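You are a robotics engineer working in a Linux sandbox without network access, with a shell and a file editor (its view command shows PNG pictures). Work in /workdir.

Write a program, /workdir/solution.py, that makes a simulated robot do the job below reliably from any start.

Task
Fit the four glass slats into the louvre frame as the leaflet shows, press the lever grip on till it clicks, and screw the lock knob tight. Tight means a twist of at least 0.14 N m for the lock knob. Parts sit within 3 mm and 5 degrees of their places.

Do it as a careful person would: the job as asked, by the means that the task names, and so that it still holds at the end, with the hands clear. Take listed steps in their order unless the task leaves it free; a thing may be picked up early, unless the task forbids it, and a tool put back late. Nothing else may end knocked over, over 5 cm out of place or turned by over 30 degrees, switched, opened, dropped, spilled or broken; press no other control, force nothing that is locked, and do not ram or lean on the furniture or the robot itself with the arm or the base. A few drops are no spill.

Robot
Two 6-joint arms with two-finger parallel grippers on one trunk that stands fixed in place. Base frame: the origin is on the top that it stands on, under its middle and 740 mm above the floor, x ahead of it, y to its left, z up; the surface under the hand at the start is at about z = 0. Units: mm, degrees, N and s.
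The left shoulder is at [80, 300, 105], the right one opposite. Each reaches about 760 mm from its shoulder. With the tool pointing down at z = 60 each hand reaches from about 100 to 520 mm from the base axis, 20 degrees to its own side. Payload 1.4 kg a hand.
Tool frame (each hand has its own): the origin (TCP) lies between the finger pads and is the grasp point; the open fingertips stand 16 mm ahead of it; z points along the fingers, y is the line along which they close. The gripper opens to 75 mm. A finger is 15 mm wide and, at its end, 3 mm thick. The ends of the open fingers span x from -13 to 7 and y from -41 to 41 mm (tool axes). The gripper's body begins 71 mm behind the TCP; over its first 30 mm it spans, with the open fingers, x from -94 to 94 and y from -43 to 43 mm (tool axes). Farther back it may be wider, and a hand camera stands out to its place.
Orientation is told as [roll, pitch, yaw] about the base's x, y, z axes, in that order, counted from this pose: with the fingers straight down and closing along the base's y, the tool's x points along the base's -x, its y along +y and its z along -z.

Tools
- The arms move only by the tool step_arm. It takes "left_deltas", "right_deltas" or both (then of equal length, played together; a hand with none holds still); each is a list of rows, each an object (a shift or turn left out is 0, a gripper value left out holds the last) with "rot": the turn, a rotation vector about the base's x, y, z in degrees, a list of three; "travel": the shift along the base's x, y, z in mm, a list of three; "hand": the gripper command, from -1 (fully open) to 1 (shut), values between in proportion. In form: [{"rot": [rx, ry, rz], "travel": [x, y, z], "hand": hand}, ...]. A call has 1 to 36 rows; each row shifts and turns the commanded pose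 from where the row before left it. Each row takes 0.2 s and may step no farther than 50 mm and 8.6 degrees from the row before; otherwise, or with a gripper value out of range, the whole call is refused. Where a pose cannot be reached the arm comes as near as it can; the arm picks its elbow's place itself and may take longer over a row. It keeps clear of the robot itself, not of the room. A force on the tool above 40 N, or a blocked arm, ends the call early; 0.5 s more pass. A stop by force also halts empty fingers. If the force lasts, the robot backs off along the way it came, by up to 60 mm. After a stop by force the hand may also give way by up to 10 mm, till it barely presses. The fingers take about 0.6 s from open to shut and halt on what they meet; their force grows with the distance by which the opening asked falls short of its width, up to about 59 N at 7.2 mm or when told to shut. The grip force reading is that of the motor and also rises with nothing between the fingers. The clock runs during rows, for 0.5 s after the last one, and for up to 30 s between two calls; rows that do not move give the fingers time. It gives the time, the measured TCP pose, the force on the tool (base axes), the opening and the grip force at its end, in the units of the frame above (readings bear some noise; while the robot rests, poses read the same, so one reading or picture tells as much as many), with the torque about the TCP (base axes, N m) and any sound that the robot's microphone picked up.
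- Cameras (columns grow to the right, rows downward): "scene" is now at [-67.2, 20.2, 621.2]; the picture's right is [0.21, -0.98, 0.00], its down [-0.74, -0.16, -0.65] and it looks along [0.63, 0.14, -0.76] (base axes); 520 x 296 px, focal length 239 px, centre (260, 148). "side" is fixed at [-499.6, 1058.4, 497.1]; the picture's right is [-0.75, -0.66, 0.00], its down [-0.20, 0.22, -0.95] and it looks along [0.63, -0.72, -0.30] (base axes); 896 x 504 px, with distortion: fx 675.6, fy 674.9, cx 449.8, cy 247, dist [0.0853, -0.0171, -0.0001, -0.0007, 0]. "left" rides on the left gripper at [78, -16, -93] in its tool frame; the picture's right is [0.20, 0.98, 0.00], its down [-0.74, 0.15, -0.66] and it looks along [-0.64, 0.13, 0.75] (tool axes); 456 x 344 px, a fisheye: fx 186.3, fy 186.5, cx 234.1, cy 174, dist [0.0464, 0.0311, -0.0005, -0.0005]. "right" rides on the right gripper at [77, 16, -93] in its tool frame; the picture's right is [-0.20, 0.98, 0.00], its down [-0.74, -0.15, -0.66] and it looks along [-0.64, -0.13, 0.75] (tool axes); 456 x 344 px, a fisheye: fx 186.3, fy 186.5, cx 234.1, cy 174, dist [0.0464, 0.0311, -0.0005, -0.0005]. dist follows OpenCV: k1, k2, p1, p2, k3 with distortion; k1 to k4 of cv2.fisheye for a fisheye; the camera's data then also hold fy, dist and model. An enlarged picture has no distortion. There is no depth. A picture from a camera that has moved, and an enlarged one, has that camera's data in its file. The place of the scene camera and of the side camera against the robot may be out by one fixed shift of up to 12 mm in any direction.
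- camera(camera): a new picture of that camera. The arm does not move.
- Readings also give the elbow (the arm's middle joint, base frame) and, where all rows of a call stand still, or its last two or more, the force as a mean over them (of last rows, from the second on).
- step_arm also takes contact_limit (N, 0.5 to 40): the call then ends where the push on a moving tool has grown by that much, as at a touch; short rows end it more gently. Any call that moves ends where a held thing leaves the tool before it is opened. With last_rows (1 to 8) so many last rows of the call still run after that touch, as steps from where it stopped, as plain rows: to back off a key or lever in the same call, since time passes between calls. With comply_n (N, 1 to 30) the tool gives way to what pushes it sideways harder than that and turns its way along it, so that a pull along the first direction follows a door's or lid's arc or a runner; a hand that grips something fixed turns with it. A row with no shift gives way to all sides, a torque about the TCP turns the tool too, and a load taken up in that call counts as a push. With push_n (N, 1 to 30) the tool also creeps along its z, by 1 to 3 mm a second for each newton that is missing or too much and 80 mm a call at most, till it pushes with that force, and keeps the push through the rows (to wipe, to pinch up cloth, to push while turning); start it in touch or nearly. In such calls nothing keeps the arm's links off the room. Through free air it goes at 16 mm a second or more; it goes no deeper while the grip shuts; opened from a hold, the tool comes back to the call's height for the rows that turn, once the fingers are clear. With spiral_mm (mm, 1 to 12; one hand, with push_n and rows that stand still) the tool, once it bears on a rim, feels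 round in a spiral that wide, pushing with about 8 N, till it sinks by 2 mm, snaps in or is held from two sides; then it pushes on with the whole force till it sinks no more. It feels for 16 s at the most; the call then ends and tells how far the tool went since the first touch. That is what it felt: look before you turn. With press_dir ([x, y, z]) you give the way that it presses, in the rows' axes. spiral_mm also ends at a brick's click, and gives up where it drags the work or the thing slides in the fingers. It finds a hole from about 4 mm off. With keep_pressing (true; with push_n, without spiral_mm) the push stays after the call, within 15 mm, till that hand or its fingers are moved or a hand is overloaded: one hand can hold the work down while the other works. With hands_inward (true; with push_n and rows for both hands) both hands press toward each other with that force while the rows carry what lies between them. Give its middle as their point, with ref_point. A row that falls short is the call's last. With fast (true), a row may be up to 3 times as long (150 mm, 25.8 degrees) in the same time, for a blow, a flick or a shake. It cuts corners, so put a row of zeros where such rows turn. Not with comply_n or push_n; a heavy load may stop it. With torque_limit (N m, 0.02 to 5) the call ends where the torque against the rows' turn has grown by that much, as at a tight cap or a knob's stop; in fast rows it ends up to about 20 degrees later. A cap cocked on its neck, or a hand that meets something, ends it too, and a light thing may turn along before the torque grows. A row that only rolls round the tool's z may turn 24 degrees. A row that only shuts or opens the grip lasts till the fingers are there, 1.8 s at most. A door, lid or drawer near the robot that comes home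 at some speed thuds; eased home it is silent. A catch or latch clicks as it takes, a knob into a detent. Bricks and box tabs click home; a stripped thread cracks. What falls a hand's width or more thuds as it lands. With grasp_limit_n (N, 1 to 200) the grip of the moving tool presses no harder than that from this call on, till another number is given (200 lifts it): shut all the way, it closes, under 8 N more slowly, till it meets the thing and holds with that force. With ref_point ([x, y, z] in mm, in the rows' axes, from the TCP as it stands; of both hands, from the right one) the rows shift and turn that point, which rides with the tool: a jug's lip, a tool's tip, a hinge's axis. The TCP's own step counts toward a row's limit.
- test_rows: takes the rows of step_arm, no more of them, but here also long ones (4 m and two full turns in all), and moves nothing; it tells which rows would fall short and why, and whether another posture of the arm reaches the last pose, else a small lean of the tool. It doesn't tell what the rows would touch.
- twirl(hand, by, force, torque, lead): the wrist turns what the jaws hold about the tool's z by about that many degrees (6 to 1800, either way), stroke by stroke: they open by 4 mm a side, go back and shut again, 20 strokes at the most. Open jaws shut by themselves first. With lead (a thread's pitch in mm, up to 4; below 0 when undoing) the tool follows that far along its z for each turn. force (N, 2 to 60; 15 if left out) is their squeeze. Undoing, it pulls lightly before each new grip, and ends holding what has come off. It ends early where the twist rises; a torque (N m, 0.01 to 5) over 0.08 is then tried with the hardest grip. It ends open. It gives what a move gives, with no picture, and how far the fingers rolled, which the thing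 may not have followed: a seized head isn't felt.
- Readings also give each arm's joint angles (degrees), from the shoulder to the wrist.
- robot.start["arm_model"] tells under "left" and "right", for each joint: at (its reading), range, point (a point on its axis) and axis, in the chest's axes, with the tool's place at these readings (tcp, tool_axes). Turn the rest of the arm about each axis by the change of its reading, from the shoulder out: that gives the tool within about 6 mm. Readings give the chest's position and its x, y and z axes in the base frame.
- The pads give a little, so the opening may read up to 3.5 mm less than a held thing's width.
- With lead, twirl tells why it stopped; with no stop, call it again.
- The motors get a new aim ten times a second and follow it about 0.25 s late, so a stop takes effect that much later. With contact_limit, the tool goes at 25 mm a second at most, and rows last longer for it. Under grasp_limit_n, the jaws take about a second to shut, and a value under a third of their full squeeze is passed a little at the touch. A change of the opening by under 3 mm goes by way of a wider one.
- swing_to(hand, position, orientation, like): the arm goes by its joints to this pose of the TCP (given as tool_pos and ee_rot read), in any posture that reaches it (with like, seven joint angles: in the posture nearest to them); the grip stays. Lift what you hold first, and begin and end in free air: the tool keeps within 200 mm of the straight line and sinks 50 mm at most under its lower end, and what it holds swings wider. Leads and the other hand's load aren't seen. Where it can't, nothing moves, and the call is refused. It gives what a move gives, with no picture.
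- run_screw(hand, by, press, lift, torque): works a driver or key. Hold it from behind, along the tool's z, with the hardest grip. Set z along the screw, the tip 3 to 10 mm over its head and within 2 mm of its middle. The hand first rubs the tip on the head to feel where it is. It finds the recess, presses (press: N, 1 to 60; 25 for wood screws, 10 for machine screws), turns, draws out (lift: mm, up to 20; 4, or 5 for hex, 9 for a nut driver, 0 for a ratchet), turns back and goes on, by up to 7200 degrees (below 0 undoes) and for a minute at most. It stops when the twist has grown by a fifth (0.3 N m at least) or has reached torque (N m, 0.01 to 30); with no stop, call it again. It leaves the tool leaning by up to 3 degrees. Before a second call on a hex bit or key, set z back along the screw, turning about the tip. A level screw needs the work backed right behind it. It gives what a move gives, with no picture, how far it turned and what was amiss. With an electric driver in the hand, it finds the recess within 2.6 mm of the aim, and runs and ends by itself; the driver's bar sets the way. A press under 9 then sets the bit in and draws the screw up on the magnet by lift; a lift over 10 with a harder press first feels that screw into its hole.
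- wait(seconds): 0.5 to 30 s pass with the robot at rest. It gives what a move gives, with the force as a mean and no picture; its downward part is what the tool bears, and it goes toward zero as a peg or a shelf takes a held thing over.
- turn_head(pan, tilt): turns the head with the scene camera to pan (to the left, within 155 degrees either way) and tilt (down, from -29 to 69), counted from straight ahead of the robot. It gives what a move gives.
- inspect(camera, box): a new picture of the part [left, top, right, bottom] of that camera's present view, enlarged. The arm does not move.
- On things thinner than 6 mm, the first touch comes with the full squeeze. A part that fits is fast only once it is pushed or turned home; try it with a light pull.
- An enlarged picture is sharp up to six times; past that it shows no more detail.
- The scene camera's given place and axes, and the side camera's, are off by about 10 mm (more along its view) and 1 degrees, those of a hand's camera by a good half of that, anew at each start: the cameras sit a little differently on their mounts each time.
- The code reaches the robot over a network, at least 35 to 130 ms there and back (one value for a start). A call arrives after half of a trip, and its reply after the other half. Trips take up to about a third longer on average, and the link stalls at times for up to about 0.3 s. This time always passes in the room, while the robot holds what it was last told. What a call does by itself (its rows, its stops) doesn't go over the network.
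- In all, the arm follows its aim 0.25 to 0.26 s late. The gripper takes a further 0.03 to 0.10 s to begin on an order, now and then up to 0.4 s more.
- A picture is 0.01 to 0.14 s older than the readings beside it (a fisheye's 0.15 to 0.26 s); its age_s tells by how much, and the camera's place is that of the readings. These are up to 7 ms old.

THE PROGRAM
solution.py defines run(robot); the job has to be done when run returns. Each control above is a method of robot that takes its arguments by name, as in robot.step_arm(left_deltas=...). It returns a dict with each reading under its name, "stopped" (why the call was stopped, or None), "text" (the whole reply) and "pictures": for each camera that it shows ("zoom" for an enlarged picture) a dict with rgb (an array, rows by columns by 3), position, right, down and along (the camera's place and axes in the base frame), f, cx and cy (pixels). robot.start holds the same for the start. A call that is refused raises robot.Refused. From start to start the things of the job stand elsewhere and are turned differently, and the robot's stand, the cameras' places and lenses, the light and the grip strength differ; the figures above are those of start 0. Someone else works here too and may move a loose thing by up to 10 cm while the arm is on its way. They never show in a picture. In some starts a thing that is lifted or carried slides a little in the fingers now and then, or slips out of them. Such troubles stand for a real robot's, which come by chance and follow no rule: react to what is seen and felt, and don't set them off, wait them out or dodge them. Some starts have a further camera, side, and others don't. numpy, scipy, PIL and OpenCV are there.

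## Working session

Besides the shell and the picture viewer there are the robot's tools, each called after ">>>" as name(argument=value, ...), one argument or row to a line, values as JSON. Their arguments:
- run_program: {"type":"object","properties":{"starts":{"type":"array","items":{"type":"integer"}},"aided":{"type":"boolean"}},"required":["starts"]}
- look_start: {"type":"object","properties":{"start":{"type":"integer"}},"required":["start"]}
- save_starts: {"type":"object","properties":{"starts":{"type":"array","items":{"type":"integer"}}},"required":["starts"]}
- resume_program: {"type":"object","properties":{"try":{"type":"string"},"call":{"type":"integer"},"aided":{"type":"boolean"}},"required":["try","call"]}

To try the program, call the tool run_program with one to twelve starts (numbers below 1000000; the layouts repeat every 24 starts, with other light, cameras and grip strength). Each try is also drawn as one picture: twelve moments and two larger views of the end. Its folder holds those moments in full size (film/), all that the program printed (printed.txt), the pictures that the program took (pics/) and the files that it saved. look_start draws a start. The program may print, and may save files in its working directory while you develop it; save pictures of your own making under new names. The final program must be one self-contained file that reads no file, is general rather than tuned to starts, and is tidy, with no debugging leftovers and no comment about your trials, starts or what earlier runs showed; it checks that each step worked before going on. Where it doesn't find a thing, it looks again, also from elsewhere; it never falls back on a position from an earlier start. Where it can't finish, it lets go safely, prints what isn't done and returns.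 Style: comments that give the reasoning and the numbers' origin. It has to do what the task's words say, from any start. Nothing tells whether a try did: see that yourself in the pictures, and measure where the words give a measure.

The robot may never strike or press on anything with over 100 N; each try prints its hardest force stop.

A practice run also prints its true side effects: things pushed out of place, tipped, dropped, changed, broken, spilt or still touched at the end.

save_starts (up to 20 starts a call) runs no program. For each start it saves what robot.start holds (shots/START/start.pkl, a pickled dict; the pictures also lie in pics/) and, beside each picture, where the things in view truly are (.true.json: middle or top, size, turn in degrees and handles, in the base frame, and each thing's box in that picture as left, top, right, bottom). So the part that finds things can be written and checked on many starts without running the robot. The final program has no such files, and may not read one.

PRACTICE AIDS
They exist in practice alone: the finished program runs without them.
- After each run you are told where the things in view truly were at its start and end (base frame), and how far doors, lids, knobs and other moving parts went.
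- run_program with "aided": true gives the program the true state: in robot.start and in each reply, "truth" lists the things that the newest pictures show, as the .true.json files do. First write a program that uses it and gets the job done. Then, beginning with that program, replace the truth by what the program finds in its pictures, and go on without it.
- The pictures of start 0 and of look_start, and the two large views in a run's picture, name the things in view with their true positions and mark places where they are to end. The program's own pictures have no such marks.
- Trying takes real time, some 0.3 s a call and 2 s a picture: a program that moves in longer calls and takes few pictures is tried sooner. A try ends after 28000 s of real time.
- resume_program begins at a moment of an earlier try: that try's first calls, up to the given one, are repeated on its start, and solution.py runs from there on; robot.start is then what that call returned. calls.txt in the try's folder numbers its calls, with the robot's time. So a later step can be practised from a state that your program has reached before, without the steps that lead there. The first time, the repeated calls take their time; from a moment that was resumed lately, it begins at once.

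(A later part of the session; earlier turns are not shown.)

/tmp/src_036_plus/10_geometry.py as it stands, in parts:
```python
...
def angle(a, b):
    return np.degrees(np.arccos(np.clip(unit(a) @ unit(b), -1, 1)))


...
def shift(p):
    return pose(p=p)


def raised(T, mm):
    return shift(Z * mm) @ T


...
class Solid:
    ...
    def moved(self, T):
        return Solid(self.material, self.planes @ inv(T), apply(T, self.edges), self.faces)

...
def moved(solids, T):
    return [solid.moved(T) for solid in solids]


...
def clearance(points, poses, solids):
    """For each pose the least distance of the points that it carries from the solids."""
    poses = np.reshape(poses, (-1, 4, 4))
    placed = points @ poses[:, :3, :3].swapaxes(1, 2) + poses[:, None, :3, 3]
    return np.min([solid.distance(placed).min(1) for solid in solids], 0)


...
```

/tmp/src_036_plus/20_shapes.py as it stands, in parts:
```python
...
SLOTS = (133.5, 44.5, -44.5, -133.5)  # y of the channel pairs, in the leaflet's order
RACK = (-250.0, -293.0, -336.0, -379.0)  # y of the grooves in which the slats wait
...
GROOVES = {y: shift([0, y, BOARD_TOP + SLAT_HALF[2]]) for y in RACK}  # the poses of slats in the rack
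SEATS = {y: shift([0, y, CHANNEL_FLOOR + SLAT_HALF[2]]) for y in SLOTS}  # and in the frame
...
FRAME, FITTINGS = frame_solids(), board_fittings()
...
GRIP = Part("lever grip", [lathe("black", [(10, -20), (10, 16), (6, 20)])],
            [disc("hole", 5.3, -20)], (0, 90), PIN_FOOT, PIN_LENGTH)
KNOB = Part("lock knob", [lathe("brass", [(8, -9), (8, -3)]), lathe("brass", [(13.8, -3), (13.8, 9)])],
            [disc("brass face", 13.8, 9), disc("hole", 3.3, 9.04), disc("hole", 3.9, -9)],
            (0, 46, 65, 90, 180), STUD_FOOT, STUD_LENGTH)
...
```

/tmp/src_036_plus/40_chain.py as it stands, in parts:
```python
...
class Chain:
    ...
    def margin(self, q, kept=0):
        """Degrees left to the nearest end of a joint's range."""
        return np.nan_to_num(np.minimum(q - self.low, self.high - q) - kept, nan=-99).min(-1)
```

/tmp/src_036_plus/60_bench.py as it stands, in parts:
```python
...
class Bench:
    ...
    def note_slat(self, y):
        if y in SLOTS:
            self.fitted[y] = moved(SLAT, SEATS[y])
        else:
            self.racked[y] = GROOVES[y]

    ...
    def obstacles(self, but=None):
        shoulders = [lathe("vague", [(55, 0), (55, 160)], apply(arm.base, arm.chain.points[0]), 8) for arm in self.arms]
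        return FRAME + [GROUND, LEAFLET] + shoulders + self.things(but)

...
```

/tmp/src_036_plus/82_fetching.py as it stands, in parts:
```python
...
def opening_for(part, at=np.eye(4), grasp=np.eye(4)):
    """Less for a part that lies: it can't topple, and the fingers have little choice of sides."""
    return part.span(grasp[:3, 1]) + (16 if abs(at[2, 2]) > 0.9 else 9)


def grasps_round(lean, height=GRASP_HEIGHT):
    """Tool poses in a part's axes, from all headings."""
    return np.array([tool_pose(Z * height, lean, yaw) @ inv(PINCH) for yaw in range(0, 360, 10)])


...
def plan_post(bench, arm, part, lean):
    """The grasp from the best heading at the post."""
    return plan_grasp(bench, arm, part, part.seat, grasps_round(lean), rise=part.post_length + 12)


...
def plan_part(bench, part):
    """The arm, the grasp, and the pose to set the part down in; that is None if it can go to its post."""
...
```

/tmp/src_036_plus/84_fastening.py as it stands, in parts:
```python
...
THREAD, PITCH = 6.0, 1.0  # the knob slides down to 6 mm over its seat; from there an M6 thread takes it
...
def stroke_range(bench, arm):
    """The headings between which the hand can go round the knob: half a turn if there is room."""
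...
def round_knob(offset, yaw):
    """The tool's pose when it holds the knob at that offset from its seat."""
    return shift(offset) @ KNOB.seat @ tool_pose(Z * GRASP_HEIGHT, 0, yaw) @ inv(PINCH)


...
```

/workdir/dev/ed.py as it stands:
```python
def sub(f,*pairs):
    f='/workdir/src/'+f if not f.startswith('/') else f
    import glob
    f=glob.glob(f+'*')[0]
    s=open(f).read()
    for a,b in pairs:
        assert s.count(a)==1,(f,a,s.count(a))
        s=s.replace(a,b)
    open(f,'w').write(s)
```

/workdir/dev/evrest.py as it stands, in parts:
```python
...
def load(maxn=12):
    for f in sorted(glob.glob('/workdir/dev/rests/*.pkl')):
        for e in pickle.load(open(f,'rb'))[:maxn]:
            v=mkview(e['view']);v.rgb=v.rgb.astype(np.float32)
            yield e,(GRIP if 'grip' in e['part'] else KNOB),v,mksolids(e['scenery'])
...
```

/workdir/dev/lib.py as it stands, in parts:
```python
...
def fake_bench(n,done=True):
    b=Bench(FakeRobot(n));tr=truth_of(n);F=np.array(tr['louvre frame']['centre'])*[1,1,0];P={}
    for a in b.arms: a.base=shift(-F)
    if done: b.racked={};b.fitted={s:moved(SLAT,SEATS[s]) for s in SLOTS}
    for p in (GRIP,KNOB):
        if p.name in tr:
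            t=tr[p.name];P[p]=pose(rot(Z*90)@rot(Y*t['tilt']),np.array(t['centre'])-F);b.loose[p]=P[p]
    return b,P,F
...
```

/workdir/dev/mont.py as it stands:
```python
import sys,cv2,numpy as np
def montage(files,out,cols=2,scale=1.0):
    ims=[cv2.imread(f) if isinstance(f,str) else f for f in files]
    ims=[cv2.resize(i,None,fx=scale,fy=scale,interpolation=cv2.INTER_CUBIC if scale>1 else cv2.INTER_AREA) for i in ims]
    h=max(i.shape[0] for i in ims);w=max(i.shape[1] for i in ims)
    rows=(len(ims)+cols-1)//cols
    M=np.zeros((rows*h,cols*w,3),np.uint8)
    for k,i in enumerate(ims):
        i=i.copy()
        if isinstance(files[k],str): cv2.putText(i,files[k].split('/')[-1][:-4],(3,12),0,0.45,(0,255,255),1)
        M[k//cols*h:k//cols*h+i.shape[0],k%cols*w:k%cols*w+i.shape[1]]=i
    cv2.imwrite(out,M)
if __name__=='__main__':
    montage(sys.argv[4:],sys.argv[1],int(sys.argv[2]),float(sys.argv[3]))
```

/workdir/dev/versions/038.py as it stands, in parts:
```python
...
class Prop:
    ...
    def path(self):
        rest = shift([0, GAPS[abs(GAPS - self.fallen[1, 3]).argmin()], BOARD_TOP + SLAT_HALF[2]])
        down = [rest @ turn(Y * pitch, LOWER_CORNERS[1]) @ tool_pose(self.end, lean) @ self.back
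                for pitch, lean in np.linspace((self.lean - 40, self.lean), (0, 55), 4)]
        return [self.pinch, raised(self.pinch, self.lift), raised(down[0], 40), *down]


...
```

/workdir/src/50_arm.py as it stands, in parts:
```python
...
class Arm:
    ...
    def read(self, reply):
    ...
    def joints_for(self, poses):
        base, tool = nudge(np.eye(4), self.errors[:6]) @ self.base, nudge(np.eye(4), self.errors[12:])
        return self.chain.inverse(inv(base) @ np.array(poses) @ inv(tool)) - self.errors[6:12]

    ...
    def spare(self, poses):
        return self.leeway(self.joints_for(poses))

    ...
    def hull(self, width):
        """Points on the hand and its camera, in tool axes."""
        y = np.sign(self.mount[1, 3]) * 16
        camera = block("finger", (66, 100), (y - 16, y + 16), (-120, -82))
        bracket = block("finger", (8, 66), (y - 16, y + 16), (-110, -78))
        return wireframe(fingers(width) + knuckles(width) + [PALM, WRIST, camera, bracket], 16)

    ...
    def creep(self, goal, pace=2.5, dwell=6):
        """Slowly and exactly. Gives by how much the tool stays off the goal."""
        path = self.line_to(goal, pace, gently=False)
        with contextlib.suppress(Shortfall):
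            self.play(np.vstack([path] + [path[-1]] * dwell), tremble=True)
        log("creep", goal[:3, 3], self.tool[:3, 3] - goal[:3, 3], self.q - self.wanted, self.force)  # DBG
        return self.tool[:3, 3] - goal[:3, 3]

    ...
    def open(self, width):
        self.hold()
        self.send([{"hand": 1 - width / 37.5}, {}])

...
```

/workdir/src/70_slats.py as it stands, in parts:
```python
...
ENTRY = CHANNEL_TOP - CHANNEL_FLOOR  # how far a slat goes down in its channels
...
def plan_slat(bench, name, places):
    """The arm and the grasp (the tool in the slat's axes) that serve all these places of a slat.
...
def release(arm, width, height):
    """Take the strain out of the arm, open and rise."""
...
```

View /workdir/runs/058_start239/film.png

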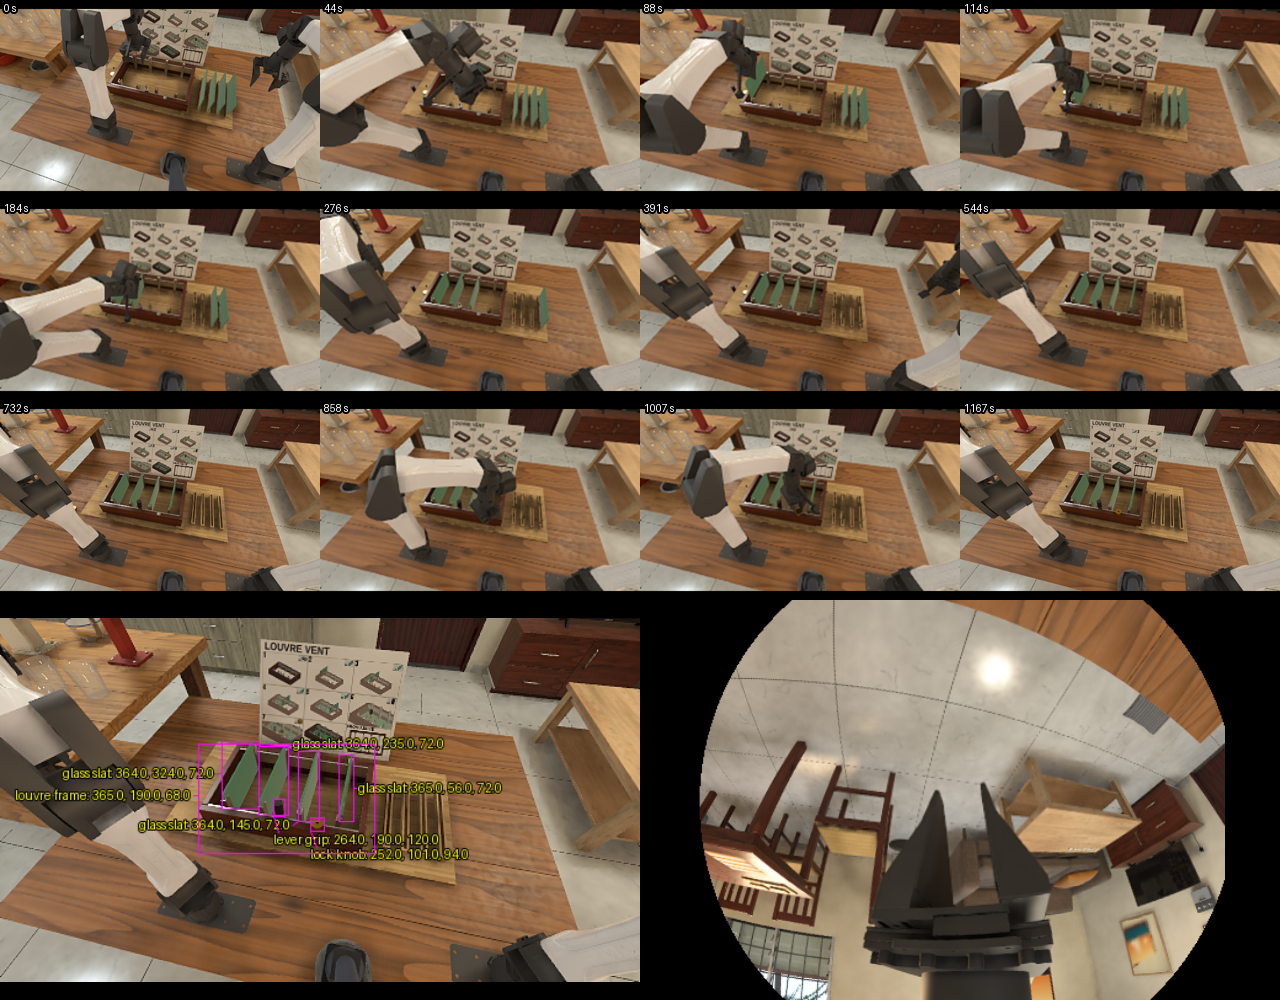

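```bash
cd /workdir; cat dev/upic.py; ls runs/058_start239 runs/058_start239/pics | head -12; sed -n '1,4p' runs/058_start239/calls.txt | cut -c1-250; grep -n 'grasp_limit\|inspect' runs/058_start239/calls.txt | cut -c1-60 | sed -n '9,75p' | tr '\n' ';'
```

```text
# upic.py RUN_start:n,n,n ... -> /tmp/a.png (picture numbers as in pics/)
import cv2,numpy as np,glob,sys
rows=[]
for a in sys.argv[1:]:
    d,cs=a.split(':'); ims=[]
    for c in cs.split(','):
        im=cv2.imread(glob.glob(f'/workdir/runs/{d}/pics/{int(c):03d}_*.png')[0]); im=cv2.resize(im,(int(im.shape[1]*220/im.shape[0]),220),interpolation=cv2.INTER_AREA); cv2.putText(im,c,(5,20),0,.6,(0,255,255),2); ims.append(im)
    rows.append(np.hstack(ims))
W=max(r.shape[1] for r in rows)
cv2.imwrite('/tmp/a.png',np.vstack([np.pad(r,((0,0),(0,W-r.shape[1]),(0,0))) for r in rows]))
runs/058_start239:
calls.txt
film
film.png
pics
printed.txt
solution.py

runs/058_start239/pics:
000_left.json
000_left.png
000_right.json
1 2.2 s step_arm
2 8.9 s step_arm
3 11.1 s step_arm
4 17.8 s step_arm
165:165 435.9 s inspect;170:170 445.8 s inspect;178:178 460.4 s inspect;185:185 472.0 s inspect;191:191 487.5 s inspect;201:201 510.2 s inspect;206:206 523.5 s inspect;212:212 535.7 s inspect;218:218 550.0 s inspect;224:224 560.1 s inspect;229:229 568.7 s inspect;235:235 580.7 s inspect;239:239 587.3 s inspect;245:245 597.5 s inspect;251:251 609.1 s inspect;257:257 621.3 s inspect;261:261 627.9 s inspect;267:267 638.0 s inspect;272:272 647.1 s inspect;279:279 662.1 s inspect;283:283 668.8 s inspect;289:289 679.1 s inspect;294:294 688.5 s inspect;301:301 703.5 s inspect;305:305 710.1 s inspect;311:311 720.3 s inspect;319:319 734.2 s inspect;321:321 735.7 s inspect;333:333 765.3 s inspect;339:339 778.0 s inspect;345:345 789.9 s inspect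;350:350 806.8 s inspect;356:356 819.7 s inspect;362:362 832.5 s inspect;367:367 840.0 s inspect;372:372 845.5 s inspect;389:389 898.7 s inspect;406:406 957.7 s inspect;423:423 1016.7 s inspect;467:467 1104.0 s inspect;473:473 1117.1 s inspect;490:490 1155.1 s inspect;
```

```bash
cd /workdir && python3 - <<'EOF'
import glob,cv2,numpy as np
def zs(run):
    calls=[int(l.split()[0]) for l in open(f'runs/{run}/calls.txt') if 'inspect' in l]
    fs=sorted(glob.glob(f'runs/{run}/pics/*zoom*.png'))
    print(len(calls),len(fs)); return list(zip(calls,fs))
ims=[]
for run,lo,hi in (('058_start239',218,356),('058_start229',160,215)):
    for c,f in zs(run):
        if lo<=c<=hi:
            im=cv2.resize(cv2.imread(f),(180,180),interpolation=cv2.INTER_AREA); cv2.putText(im,f'{run[-3:]}:{c}',(3,14),0,.5,(0,255,255),1); ims.append(im)
while len(ims)%8: ims.append(ims[0]*0)
cv2.imwrite('/tmp/a.png',np.vstack([np.hstack(ims[i:i+8]) for i in range(0,len(ims),8)]))
EOF
```

```text
50 50
25 25
```

View /tmp/a.png

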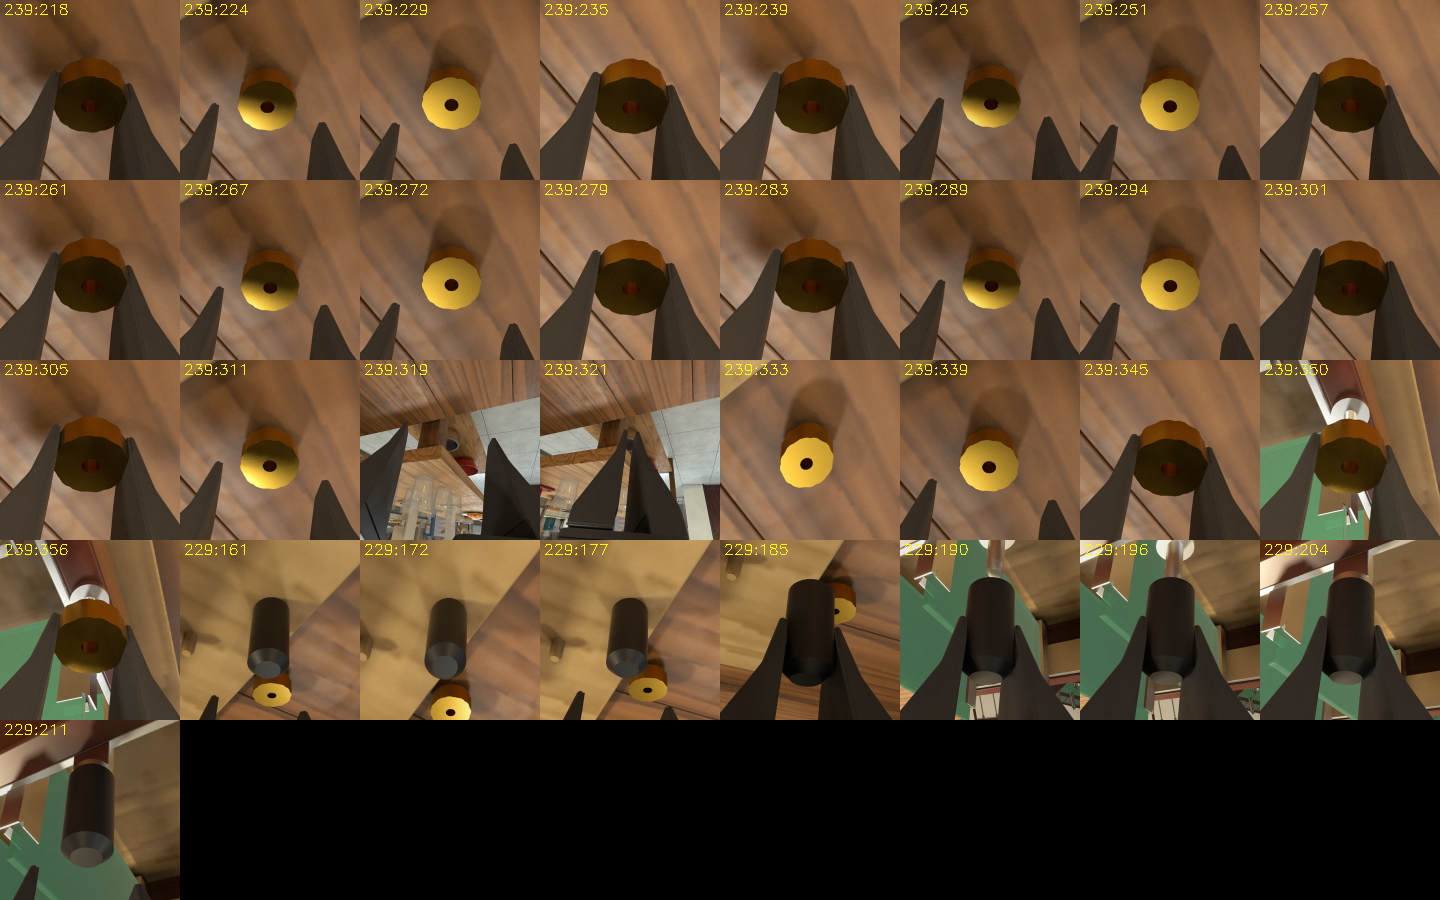

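```bash
cd /workdir && cat > /tmp/t.py <<'EOF'
exec(open('/workdir/dev/lib.py').read())
seen=set()
for n in range(24):
    try: b,P,F=fake_bench(n)
    except Exception as e: continue
    if tuple(F) in seen: continue
    seen.add(tuple(F)); b.loose={}
    out=[]
    for part,lean in ((KNOB,0),(GRIP,20)):
        if part is KNOB: b.fitted[GRIP]=moved(GRIP.body,GRIP.seat)
        else: del b.fitted[GRIP]
        for arm in b.arms:
            poses=part.seat@grasps_round(lean); obst=[s for s in b.obstacles(part) if s not in FRAME[-4:] and s.material not in('board','table')]
            up=raised(poses,part.post_length+12)
            sp=np.minimum(arm.spare(poses),arm.spare(up)); room=clearance(arm.hull(opening_for(part)),poses,obst)-4
            i=np.where(room>0,sp,-99).argmax()
            out.append(f"{part.name[-4:]} {arm.side[0]} sp {sp[i]:.1f} room {room[i]:.1f}")
            if part is KNOB and sp[i]>-20: out.append(str(arm.joints_for(up[i])[0].round()))
    print(n,F[:2],' | '.join(out))
print(b.arms[0].chain.low,b.arms[0].chain.high)
EOF
python3 /tmp/t.py
```

```text
0 [365. 190.] knob l sp 6.2 room 6.0 | [ 37.   1. 103.  77.  90.  87.] | knob r sp -6.5 room 6.0 | [  70.   38.   53.   89.   90. -110.] | grip l sp 14.8 room 12.7 | grip r sp -99.0 room 13.6
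4 [315. 290.] knob l sp 4.9 room 2.7 | [ 34. -12. 114.  78.  90.   4.] | knob r sp -99.0 room 6.0 | grip l sp 6.9 room 11.2 | grip r sp -99.0 room 11.2
5 [365.  90.] knob l sp 4.2 room 6.0 | [  64.   15.   86.   79.   90. -106.] | knob r sp 4.0 room 6.0 | [  64.   16.   86.   79.   90. -106.] | grip l sp 17.3 room 15.2 | grip r sp 8.7 room 15.2
6 [315. 140.] knob l sp 6.2 room 6.0 | [ 52.   1. 103.  77.  90. 102.] | knob r sp 2.4 room 6.0 | [  74.   21.   79.   81.   90. -106.] | grip l sp 14.0 room 15.2 | grip r sp 2.4 room 15.5
7 [315. 190.] knob l sp 6.2 room 6.0 | [ 47.  -0. 103.  77.  90.  47.] | knob r sp -2.5 room 6.0 | [  76.   31.   63.   85.   90. -114.] | grip l sp 11.0 room 11.2 | grip r sp -99.0 room 13.6
8 [315. 240.] knob l sp 6.0 room 6.0 | [ 47.  -5. 108.  77.  90.  -3.] | knob r sp -12.1 room 6.0 | [  77.   46.   39.   95.   90. -123.] | grip l sp 8.4 room 11.2 | grip r sp -99.0 room 11.2
10 [365. 290.] knob l sp 6.2 room 2.7 | [ 28.  -3. 106.  77.  90.  -2.] | knob r sp -99.0 room 6.0 | grip l sp 12.6 room 13.6 | grip r sp -99.0 room 13.6
11 [315.  90.] knob l sp 5.2 room 6.0 | [ 72.  11.  91.  78.  90. -98.] | knob r sp 5.1 room 6.0 | [ 72.  11.  91.  78.  90. -98.] | grip l sp 16.4 room 15.2 | grip r sp 11.9 room 15.5
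13 [365. 140.] knob l sp 5.9 room 6.0 | [ 45.   6.  97.  77.  90. 105.] | knob r sp 0.2 room 6.0 | [ 55.  26.  71.  83.  90. 105.] | grip l sp 16.3 room 13.6 | grip r sp -99.0 room 13.6
22 [365. 240.] knob l sp 6.2 room 5.4 | [ 31.   0. 103.  77.  90.  41.] | knob r sp -21.2 room 6.0 | grip l sp 13.3 room 12.4 | grip r sp -99.0 room 13.6
[-148.    -88.     13.76  -88.      2.   -118.  ] [173. 118. 175.  88. 178. 118.]
```

```bash
cd /workdir && cat dev/replay.py; ls runs/*/rec.pkl | wc -l; ls runs/*/rec.pkl | cut -d/ -f2 | cut -c1-3 | uniq -c | tr '\n' ' '; nproc
```

```text
"""replay.py RUNDIR lo hi [cur]: replays the recorded replies; draws fits lo..hi into /tmp/ov"""
import sys,os,pickle,cv2,glob,shutil
os.environ['OPENBLAS_NUM_THREADS']='1'
d=glob.glob('/workdir/runs/'+sys.argv[1])[0];lo,hi=map(int,sys.argv[2:4])
src='/workdir/solution.py' if 'cur' in sys.argv else '/workdir/dev/versions/%s.py'%max(v[:3] for v in os.listdir('/workdir/dev/versions') if v[:3]<=os.path.basename(d)[:3])
G={};exec(compile(open(src).read(),src,'exec'),G)
rec=pickle.load(open(d+'/rec.pkl','rb'))
def dec(r): return {**r,'pictures':{c:{**p,'rgb':cv2.imdecode(p['rgb'],1)} for c,p in r['pictures'].items()}}
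shutil.rmtree('/tmp/ov',ignore_errors=True);os.makedirs('/tmp/ov')
S=G['_S'];S.update(echo=True,draw=(lo,hi),dir='/tmp/ov')
fits={};f0=G['Fit'].__init__
def keep(self,*a,**k):
    f0(self,*a,**k)
    if lo<=S['fit']<=hi:
        sol=lambda L:[s.__dict__ for s in L]
        fits[S['fit']]={**self.__dict__,'views':[dict(v.__dict__) for v in self.views],'body':sol(self.body),'others':sol(self.others),'truth':dict(S['truth'])}
G['Fit'].__init__=keep
G['print']=lambda *a:S['fit']>=lo and 'q' not in sys.argv and print(*a)
class R:
    class Refused(Exception): pass
    start=dec(rec[0][2]);i=0
    def __getattr__(s,name):
        def call(**k):
            s.i+=1
            if s.i>=len(rec) or rec[s.i][0]!=name or S['fit']>=hi:
                if S['fit']<hi: print('replay ends/diverges at',s.i,name)
                raise SystemExit
            return dec(rec[s.i][2])
        return call
try: G['run'](R())
except SystemExit: pass
pickle.dump(fits,open('/tmp/fits.pkl','wb'))
from mont import montage
F=sorted(glob.glob('/tmp/ov/*.png'))
if F: montage(F[:12],'/tmp/a.png',min(len(F),2 if len(F)<5 else 3),1 if len(F)<5 else .75)
174
      2 012       2 013       2 014       1 015      10 016       1 017       1 018      11 019       2 020       1 021       1 022      11 023      11 024       2 025      11 026      11 027      12 028      12 029      11 031       1 032       1 033       1 034       1 035      12 036       1 037       1 038       1 039       1 040       1 041       1 042      12 043       1 044       1 045       1 046       1 047       1 048       1 049       1 050       1 051       1 052       1 053       1 054       1 055       1 056      12 057 2
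```

```bash
cd /workdir && cat > dev/offs.py <<'EOF'
import sys,os,pickle,cv2,glob
os.environ['OPENBLAS_NUM_THREADS']='1'
for d in sorted(sum((glob.glob('/workdir/runs/%s_*'%r) for r in sys.argv[1:]),[])):
    if not os.path.exists(d+'/rec.pkl'): continue
    src=d+'/solution.py'
    G={};exec(compile(open(src).read(),src,'exec'),G)
    rec=pickle.load(open(d+'/rec.pkl','rb'))
    def dec(r): return {**r,'pictures':{c:{**p,'rgb':cv2.imdecode(p['rgb'],1)} for c,p in r['pictures'].items()}}
    G['_S'].update(echo=True); G['print']=lambda *a:None
    arms=[];i0=G['Arm'].__init__
    def init(s,*a): i0(s,*a); arms.append(s)
    G['Arm'].__init__=init
    class R:
        class Refused(Exception): pass
        start=dec(rec[0][2]);i=0
        def __getattr__(s,name):
            def call(**k):
                s.i+=1
                if s.i>=38 or rec[s.i][0]!=name: raise SystemExit
                return dec(rec[s.i][2])
            return call
    try: G['run'](R())
    except SystemExit: pass
    e=arms[0].errors[6:12]
    print(d[-12:],e.round(1),'pitch %.1f'%(e[1:4]@arms[0].chain.axes[1:4,1]),flush=True)
EOF
(timeout 560 python3 dev/offs.py 028 027 036 > /tmp/o1 2>&1 &) ; timeout 560 python3 dev/offs.py 029 043 057 > /tmp/o2 2>&1; sleep 10; cat /tmp/o1 /tmp/o2 | awk '{print $NF}' | sort -n | tr '\n' ' '; echo; cat /tmp/o1 /tmp/o2 | awk '{print $NF, $0}' | sort -n | head -5;  cat /tmp/o1 /tmp/o2 | awk '{print $NF, $0}' | sort -n | tail -3
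```

```text
-6.7 -6.7 -2.4 -2.4 -2.3 -2.3 -2.3 -2.0 -1.8 -1.6 -0.9 -0.9 -0.7 -0.6 -0.5 -0.5 -0.4 -0.4 -0.4 -0.3 -0.3 -0.3 -0.3 0.1 0.1 0.2 0.3 0.5 0.5 0.9 1.0 1.1 1.1 1.1 1.1 1.1 1.3 1.3 1.5 1.5 1.6 1.6 1.9 2.0 2.1 2.1 2.1 2.2 2.4 2.5 2.5 2.5 2.6 2.8 2.9 3.1 3.5 3.5 3.6 3.8 3.8 4.1 4.1 4.2 4.6 4.6 4.8 8.4 8.4 8.7 8.9 
-6.7 027_start143 [ 0.2 -0.1 -1.3 -5.3 -0.4 -0.4] pitch -6.7
-6.7 043_start215 [-0.3  0.  -1.4 -5.3 -0.3 -0.2] pitch -6.7
-2.4 029_start172 [ 0.8 -0.1 -0.7 -1.6  0.2  2.5] pitch -2.4
-2.4 036_start172 [ 1.  -0.1 -0.7 -1.6  0.3  2.8] pitch -2.4
-2.3 027_start135 [ 0.3  0.2 -1.3 -2.4 -1.2  0.8] pitch -2.3
8.4 057_start222 [-1.8  0.1  1.6  6.6 -1.6  0.6] pitch 8.4
8.7 029_start174 [-1.6 -0.1  1.8  7.1 -1.5  1.2] pitch 8.7
8.9 036_start174 [-1.5  0.2  2.3  6.4 -1.4  0.8] pitch 8.9
```

```bash
cd /workdir && cat > /tmp/e.py <<'EOF'
import sys; sys.path.insert(0,'dev')
from ed import sub
sub('82',
('''# How the tool may lean against the part's axis at the post. The arm doesn't get high enough for the
# grip without some lean; the knob is turned about the tool's own axis.
WORKING_LEANS = {GRIP: (20, 30, 10, 45, 55, 60), KNOB: (0,)}''',
'''# How the tool may lean against the part's axis at the post. Without some lean the wrist's range ends
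# before the hand is high enough for the grip; with a large offset in that joint, for the knob too.
WORKING_LEANS = {GRIP: (20, 30, 10, 45, 55, 60), KNOB: (0, 12)}'''))
sub('84',
('''    free = (arm.spare(poses) > 0) & (clearance(arm.hull(opening_for(KNOB)), poses, bench.obstacles(KNOB)) > 2)
''','''    spare, room = arm.spare(poses), clearance(arm.hull(opening_for(KNOB)), poses, bench.obstacles(KNOB))
    # The tool has to stand plumb here, even if that takes most of the wrist's margin.
    free = (spare > np.clip(spare.max() - 1, -3, 0)) & (room > 2)
'''),
('''    release(arm, opening_for(KNOB), 0)
''','''    release(arm, opening_for(KNOB), 0)
    arm.creep(round_knob(Z * THREAD, yaw), pace=4, dwell=2)
'''))
EOF
python3 /tmp/e.py; cat > dev/sweep.py <<'EOF'
exec(open('/workdir/dev/lib.py').read())
def log(*a): pass
part_=int(sys.argv[1])
for n in (0,4,5,6,7,8,10,11,13,22)[part_::2]:
  for e in ([0,0,-2,-8,0,0],[0,0,-2.5,-10.5,0,0],[0,0,2.5,9,0,0],[2,0,-1,-5,6,4],[-2,0,-1,-5,-6,-4]):
    b,P,F=fake_bench(n,done=False); out=[]
    for a in b.arms: a.errors[6:12]=e
    for slot,g in zip(SLOTS,RACK):
        try:
            pl=[GROOVES[g],raised(GROOVES[g],46),raised(SEATS[slot],ENTRY+20),SEATS[slot]]
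            a,gr=plan_slat(b,g,pl); out.append('%s%d/%d'%(a.side[0],angle(gr[:3,2],-Z)+.5,a.spare(raised(pl[2],25)@gr)[0]))
        except Trouble: out.append('FAIL')
        del b.racked[g]; b.note_slat(slot)
    for part in (GRIP,KNOB):
        b.loose.setdefault(part,shift([0,380,part.half]))
        try:
            a,gr,rest=plan_part(b,part); out.append('%s:%s%d%s'%(part.name[-4:],a.side[0],angle(gr[:3,2],-Z)+.5,'' if rest is None else 'R'))
        except Trouble: out.append('FAIL')
        out.append(str([a.side[0]+str(l) for a in b.arms for l in WORKING_LEANS[part][:2] if plan_post(b,a,part,l) is not None]).replace("'",''))
        del b.loose[part]; b.fitted[part]=moved(part.body,part.seat)
    try: f,l=stroke_range(b,b.arms[0]); out.append('stroke %d'%(f-l))
    except Trouble: out.append('stroke FAIL')
    print(n,e,*out,flush=True)
EOF
(timeout 560 python3 dev/sweep.py 0 > /tmp/o1 2>&1 &) ; timeout 560 python3 dev/sweep.py 1 > /tmp/o2 2>&1; sleep 15; cat /tmp/o1 /tmp/o2
```

```text
0 [0, 0, -2, -8, 0, 0] l30/7 l45/22 l55/28 r45/0 grip:l75R [l20, l30] knob:l45R [l12] stroke 180
0 [0, 0, -2.5, -10.5, 0, 0] l30/4 l40/14 l55/26 r45/-2 grip:l75R [l20, l30] knob:l50R [l12] stroke 180
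0 [0, 0, 2.5, 9, 0, 0] l30/24 l45/39 l60/33 r50/23 grip:l55 [l20, l30] knob:l30R [l0, l12, r0, r12] stroke 180
0 [2, 0, -1, -5, 6, 4] l30/10 l45/25 l55/31 r45/2 grip:l70R [l20, l30] knob:l45R [l0, l12] stroke 180
0 [-2, 0, -1, -5, -6, -4] l30/10 l45/25 l55/31 r45/2 grip:l70R [l20, l30] knob:l45R [l0, l12] stroke 180
5 [0, 0, -2, -8, 0, 0] l55/27 r60/-1 r45/1 r30/-3 grip:l20 [l20, l30, r20, r30] knob:l12 [l12, r12] stroke FAIL
5 [0, 0, -2.5, -10.5, 0, 0] l55/24 r60/-7 r45/0 r30/-5 grip:l20 [l20, l30, r30] knob:l12 [l12, r12] stroke FAIL
5 [0, 0, 2.5, 9, 0, 0] l60/35 r65/13 r45/18 r25/7 grip:l20 [l20, l30, r20, r30] knob:l0 [l0, l12, r0, r12] stroke 180
5 [2, 0, -1, -5, 6, 4] l55/29 r60/1 r45/4 r25/-6 grip:l20 [l20, l30, r20, r30] knob:l12 [l12, r12] stroke 55
5 [-2, 0, -1, -5, -6, -4] l55/32 r60/1 r45/4 r25/-6 grip:l20 [l20, l30, r20, r30] knob:l12 [l12, r12] stroke 55
7 [0, 0, -2, -8, 0, 0] l25/-2 l35/5 l45/11 r45/-4 grip:l80R [l20, l30, r30] knob:l12 [l12] stroke 180
7 [0, 0, -2.5, -10.5, 0, 0] l25/-2 l35/6 l55/16 r50/-2 grip:l80R [l20, l30, r30] knob:l12 [l12] stroke 180
7 [0, 0, 2.5, 9, 0, 0] l25/15 l45/32 l55/33 r45/12 grip:l65R [l20, l30, r30] knob:l0 [l0, l12, r0, r12] stroke 180
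7 [2, 0, -1, -5, 6, 4] l25/0 l30/5 l55/21 r45/-1 grip:l75R [l20, l30, r30] knob:l0 [l0, l12, r12] stroke 180
7 [-2, 0, -1, -5, -6, -4] l25/0 l35/10 l55/21 r45/-1 grip:l75R [l20, l30, r30] knob:l0 [l0, l12, r12] stroke 180
10 [0, 0, -2, -8, 0, 0] l25/0 l25/1 l25/1 l45/19 grip:l20 [l20, l30] knob:l12 [l12] stroke 180
10 [0, 0, -2.5, -10.5, 0, 0] l25/-2 l25/0 l25/-1 l40/11 grip:l20 [l20, l30] knob:l12 [l12] stroke 180
10 [0, 0, 2.5, 9, 0, 0] l25/16 l25/18 l30/23 l45/36 grip:l20 [l20, l30] knob:l0 [l0, l12] stroke 180
10 [2, 0, -1, -5, 6, 4] l25/2 l25/4 l30/9 l45/22 grip:l20 [l20, l30] knob:l0 [l0, l12] stroke 180
10 [-2, 0, -1, -5, -6, -4] l25/2 l25/4 l30/9 l45/22 grip:l20 [l20, l30] knob:l0 [l0, l12] stroke 180
13 [0, 0, -2, -8, 0, 0] l40/18 l55/30 r55/2 r35/-3 grip:l20 [l20, l30, r30] knob:l12 [l12, r12] stroke 180
13 [0, 0, -2.5, -10.5, 0, 0] l35/10 l55/27 r55/0 r35/-6 grip:l20 [l20, l30, r30] knob:l12 [l12, r12] stroke FAIL
13 [0, 0, 2.5, 9, 0, 0] l45/39 l60/38 r55/16 r35/13 grip:l20 [l20, l30, r30] knob:l0 [l0, l12, r0, r12] stroke 180
13 [2, 0, -1, -5, 6, 4] l45/25 l55/33 r55/5 r30/-7 grip:l20 [l20, l30, r30] knob:l0 [l0, l12, r12] stroke 180
4 [0, 0, -2, -8, 0, 0] l25/-2 l20/-5 l25/-1 l30/1 grip:l30 [l30] knob:l5R [l12] stroke 170
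4 [0, 0, -2.5, -10.5, 0, 0] l25/-5 l25/-4 l25/-3 l30/-1 grip:l0R [] knob:l5R [l12] stroke 110
4 [0, 0, 2.5, 9, 0, 0] l25/14 l25/15 l25/15 l30/18 grip:l20 [l20, l30] knob:l5R [l0, l12] stroke 180
4 [2, 0, -1, -5, 6, 4] l25/0 l20/-2 l25/1 l30/4 grip:l20 [l20, l30] knob:l5R [l12] stroke 180
4 [-2, 0, -1, -5, -6, -4] l25/0 l20/-2 l25/1 l30/4 grip:l20 [l20, l30] knob:l5R [l12] stroke 180
6 [0, 0, -2, -8, 0, 0] l35/7 l55/20 r55/-4 r35/-5 grip:l20 [l20, l30, r30] knob:l12 [l12, r12] stroke 180
6 [0, 0, -2.5, -10.5, 0, 0] FAIL l55/17 r55/-7 FAIL grip:l20 [l20, l30, r30] knob:l12 [l12, r12] stroke 54
6 [0, 0, 2.5, 9, 0, 0] l45/33 l55/37 r55/12 r30/6 grip:l20 [l20, l30, r20, r30] knob:l0 [l0, l12, r0, r12] stroke 180
6 [2, 0, -1, -5, 6, 4] l30/6 l55/23 r55/-1 r35/-2 grip:l20 [l20, l30, r30] knob:l0 [l0, l12, r12] stroke 180
6 [-2, 0, -1, -5, -6, -4] l30/6 l55/23 r55/-1 r35/-2 grip:l20 [l20, l30, r30] knob:l0 [l0, l12, r12] stroke 180
8 [0, 0, -2, -8, 0, 0] l25/-3 l25/-2 l30/2 l50/14 grip:l80R [l20, l30] knob:l12 [l12] stroke 180
8 [0, 0, -2.5, -10.5, 0, 0] l25/-5 l25/-2 l35/4 l50/11 grip:l80R [l30] knob:l12 [l12] stroke 150
8 [0, 0, 2.5, 9, 0, 0] l25/15 l25/15 l45/30 l65/18 grip:l70R [l20, l30] knob:l0 [l0, l12] stroke 180
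8 [2, 0, -1, -5, 6, 4] l25/1 l25/0 l30/5 l50/17 grip:l80R [l20, l30] knob:l0 [l0, l12] stroke 180
8 [-2, 0, -1, -5, -6, -4] l25/1 l25/1 l30/5 l50/17 grip:l80R [l20, l30] knob:l0 [l0, l12] stroke 180
11 [0, 0, -2, -8, 0, 0] l55/22 FAIL r40/-5 r30/-6 grip:l20 [l20, l30, r20, r30] knob:l0R [l12, r12] stroke 45
11 [0, 0, -2.5, -10.5, 0, 0] l55/19 FAIL FAIL FAIL grip:l20 [l20, l30, r20, r30] knob:l10R [l12, r12] stroke FAIL
11 [0, 0, 2.5, 9, 0, 0] l55/39 r65/7 r45/14 r25/7 grip:l20 [l20, l30, r20, r30] knob:l0 [l0, l12, r0, r12] stroke 180
11 [2, 0, -1, -5, 6, 4] l55/23 r60/-9 r40/-5 r25/-6 grip:l20 [l20, l30, r20, r30] knob:l0 [l0, l12, r0, r12] stroke 180
11 [-2, 0, -1, -5, -6, -4] l55/24 r60/-9 r45/0 r25/-6 grip:l20 [l20, l30, r20, r30] knob:l0 [l0, l12, r0, r12] stroke 180
22 [0, 0, -2, -8, 0, 0] l25/0 l30/7 l45/21 l50/22 grip:l20 [l20, l30] knob:l12 [l12] stroke 180
22 [0, 0, -2.5, -10.5, 0, 0] l25/-1 l30/4 l45/18 l50/20 grip:l20 [l20, l30] knob:l12 [l12] stroke 180
22 [0, 0, 2.5, 9, 0, 0] l25/17 l30/24 l45/38 l65/26 grip:l20 [l20, l30] knob:l0 [l0, l12] stroke 180
22 [2, 0, -1, -5, 6, 4] l25/3 l30/10 l45/24 l60/36 grip:l20 [l20, l30] knob:l0 [l0, l12] stroke 180
22 [-2, 0, -1, -5, -6, -4] l25/3 l30/10 l45/24 l60/24 grip:l20 [l20, l30] knob:l0 [l0, l12] stroke 180
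```

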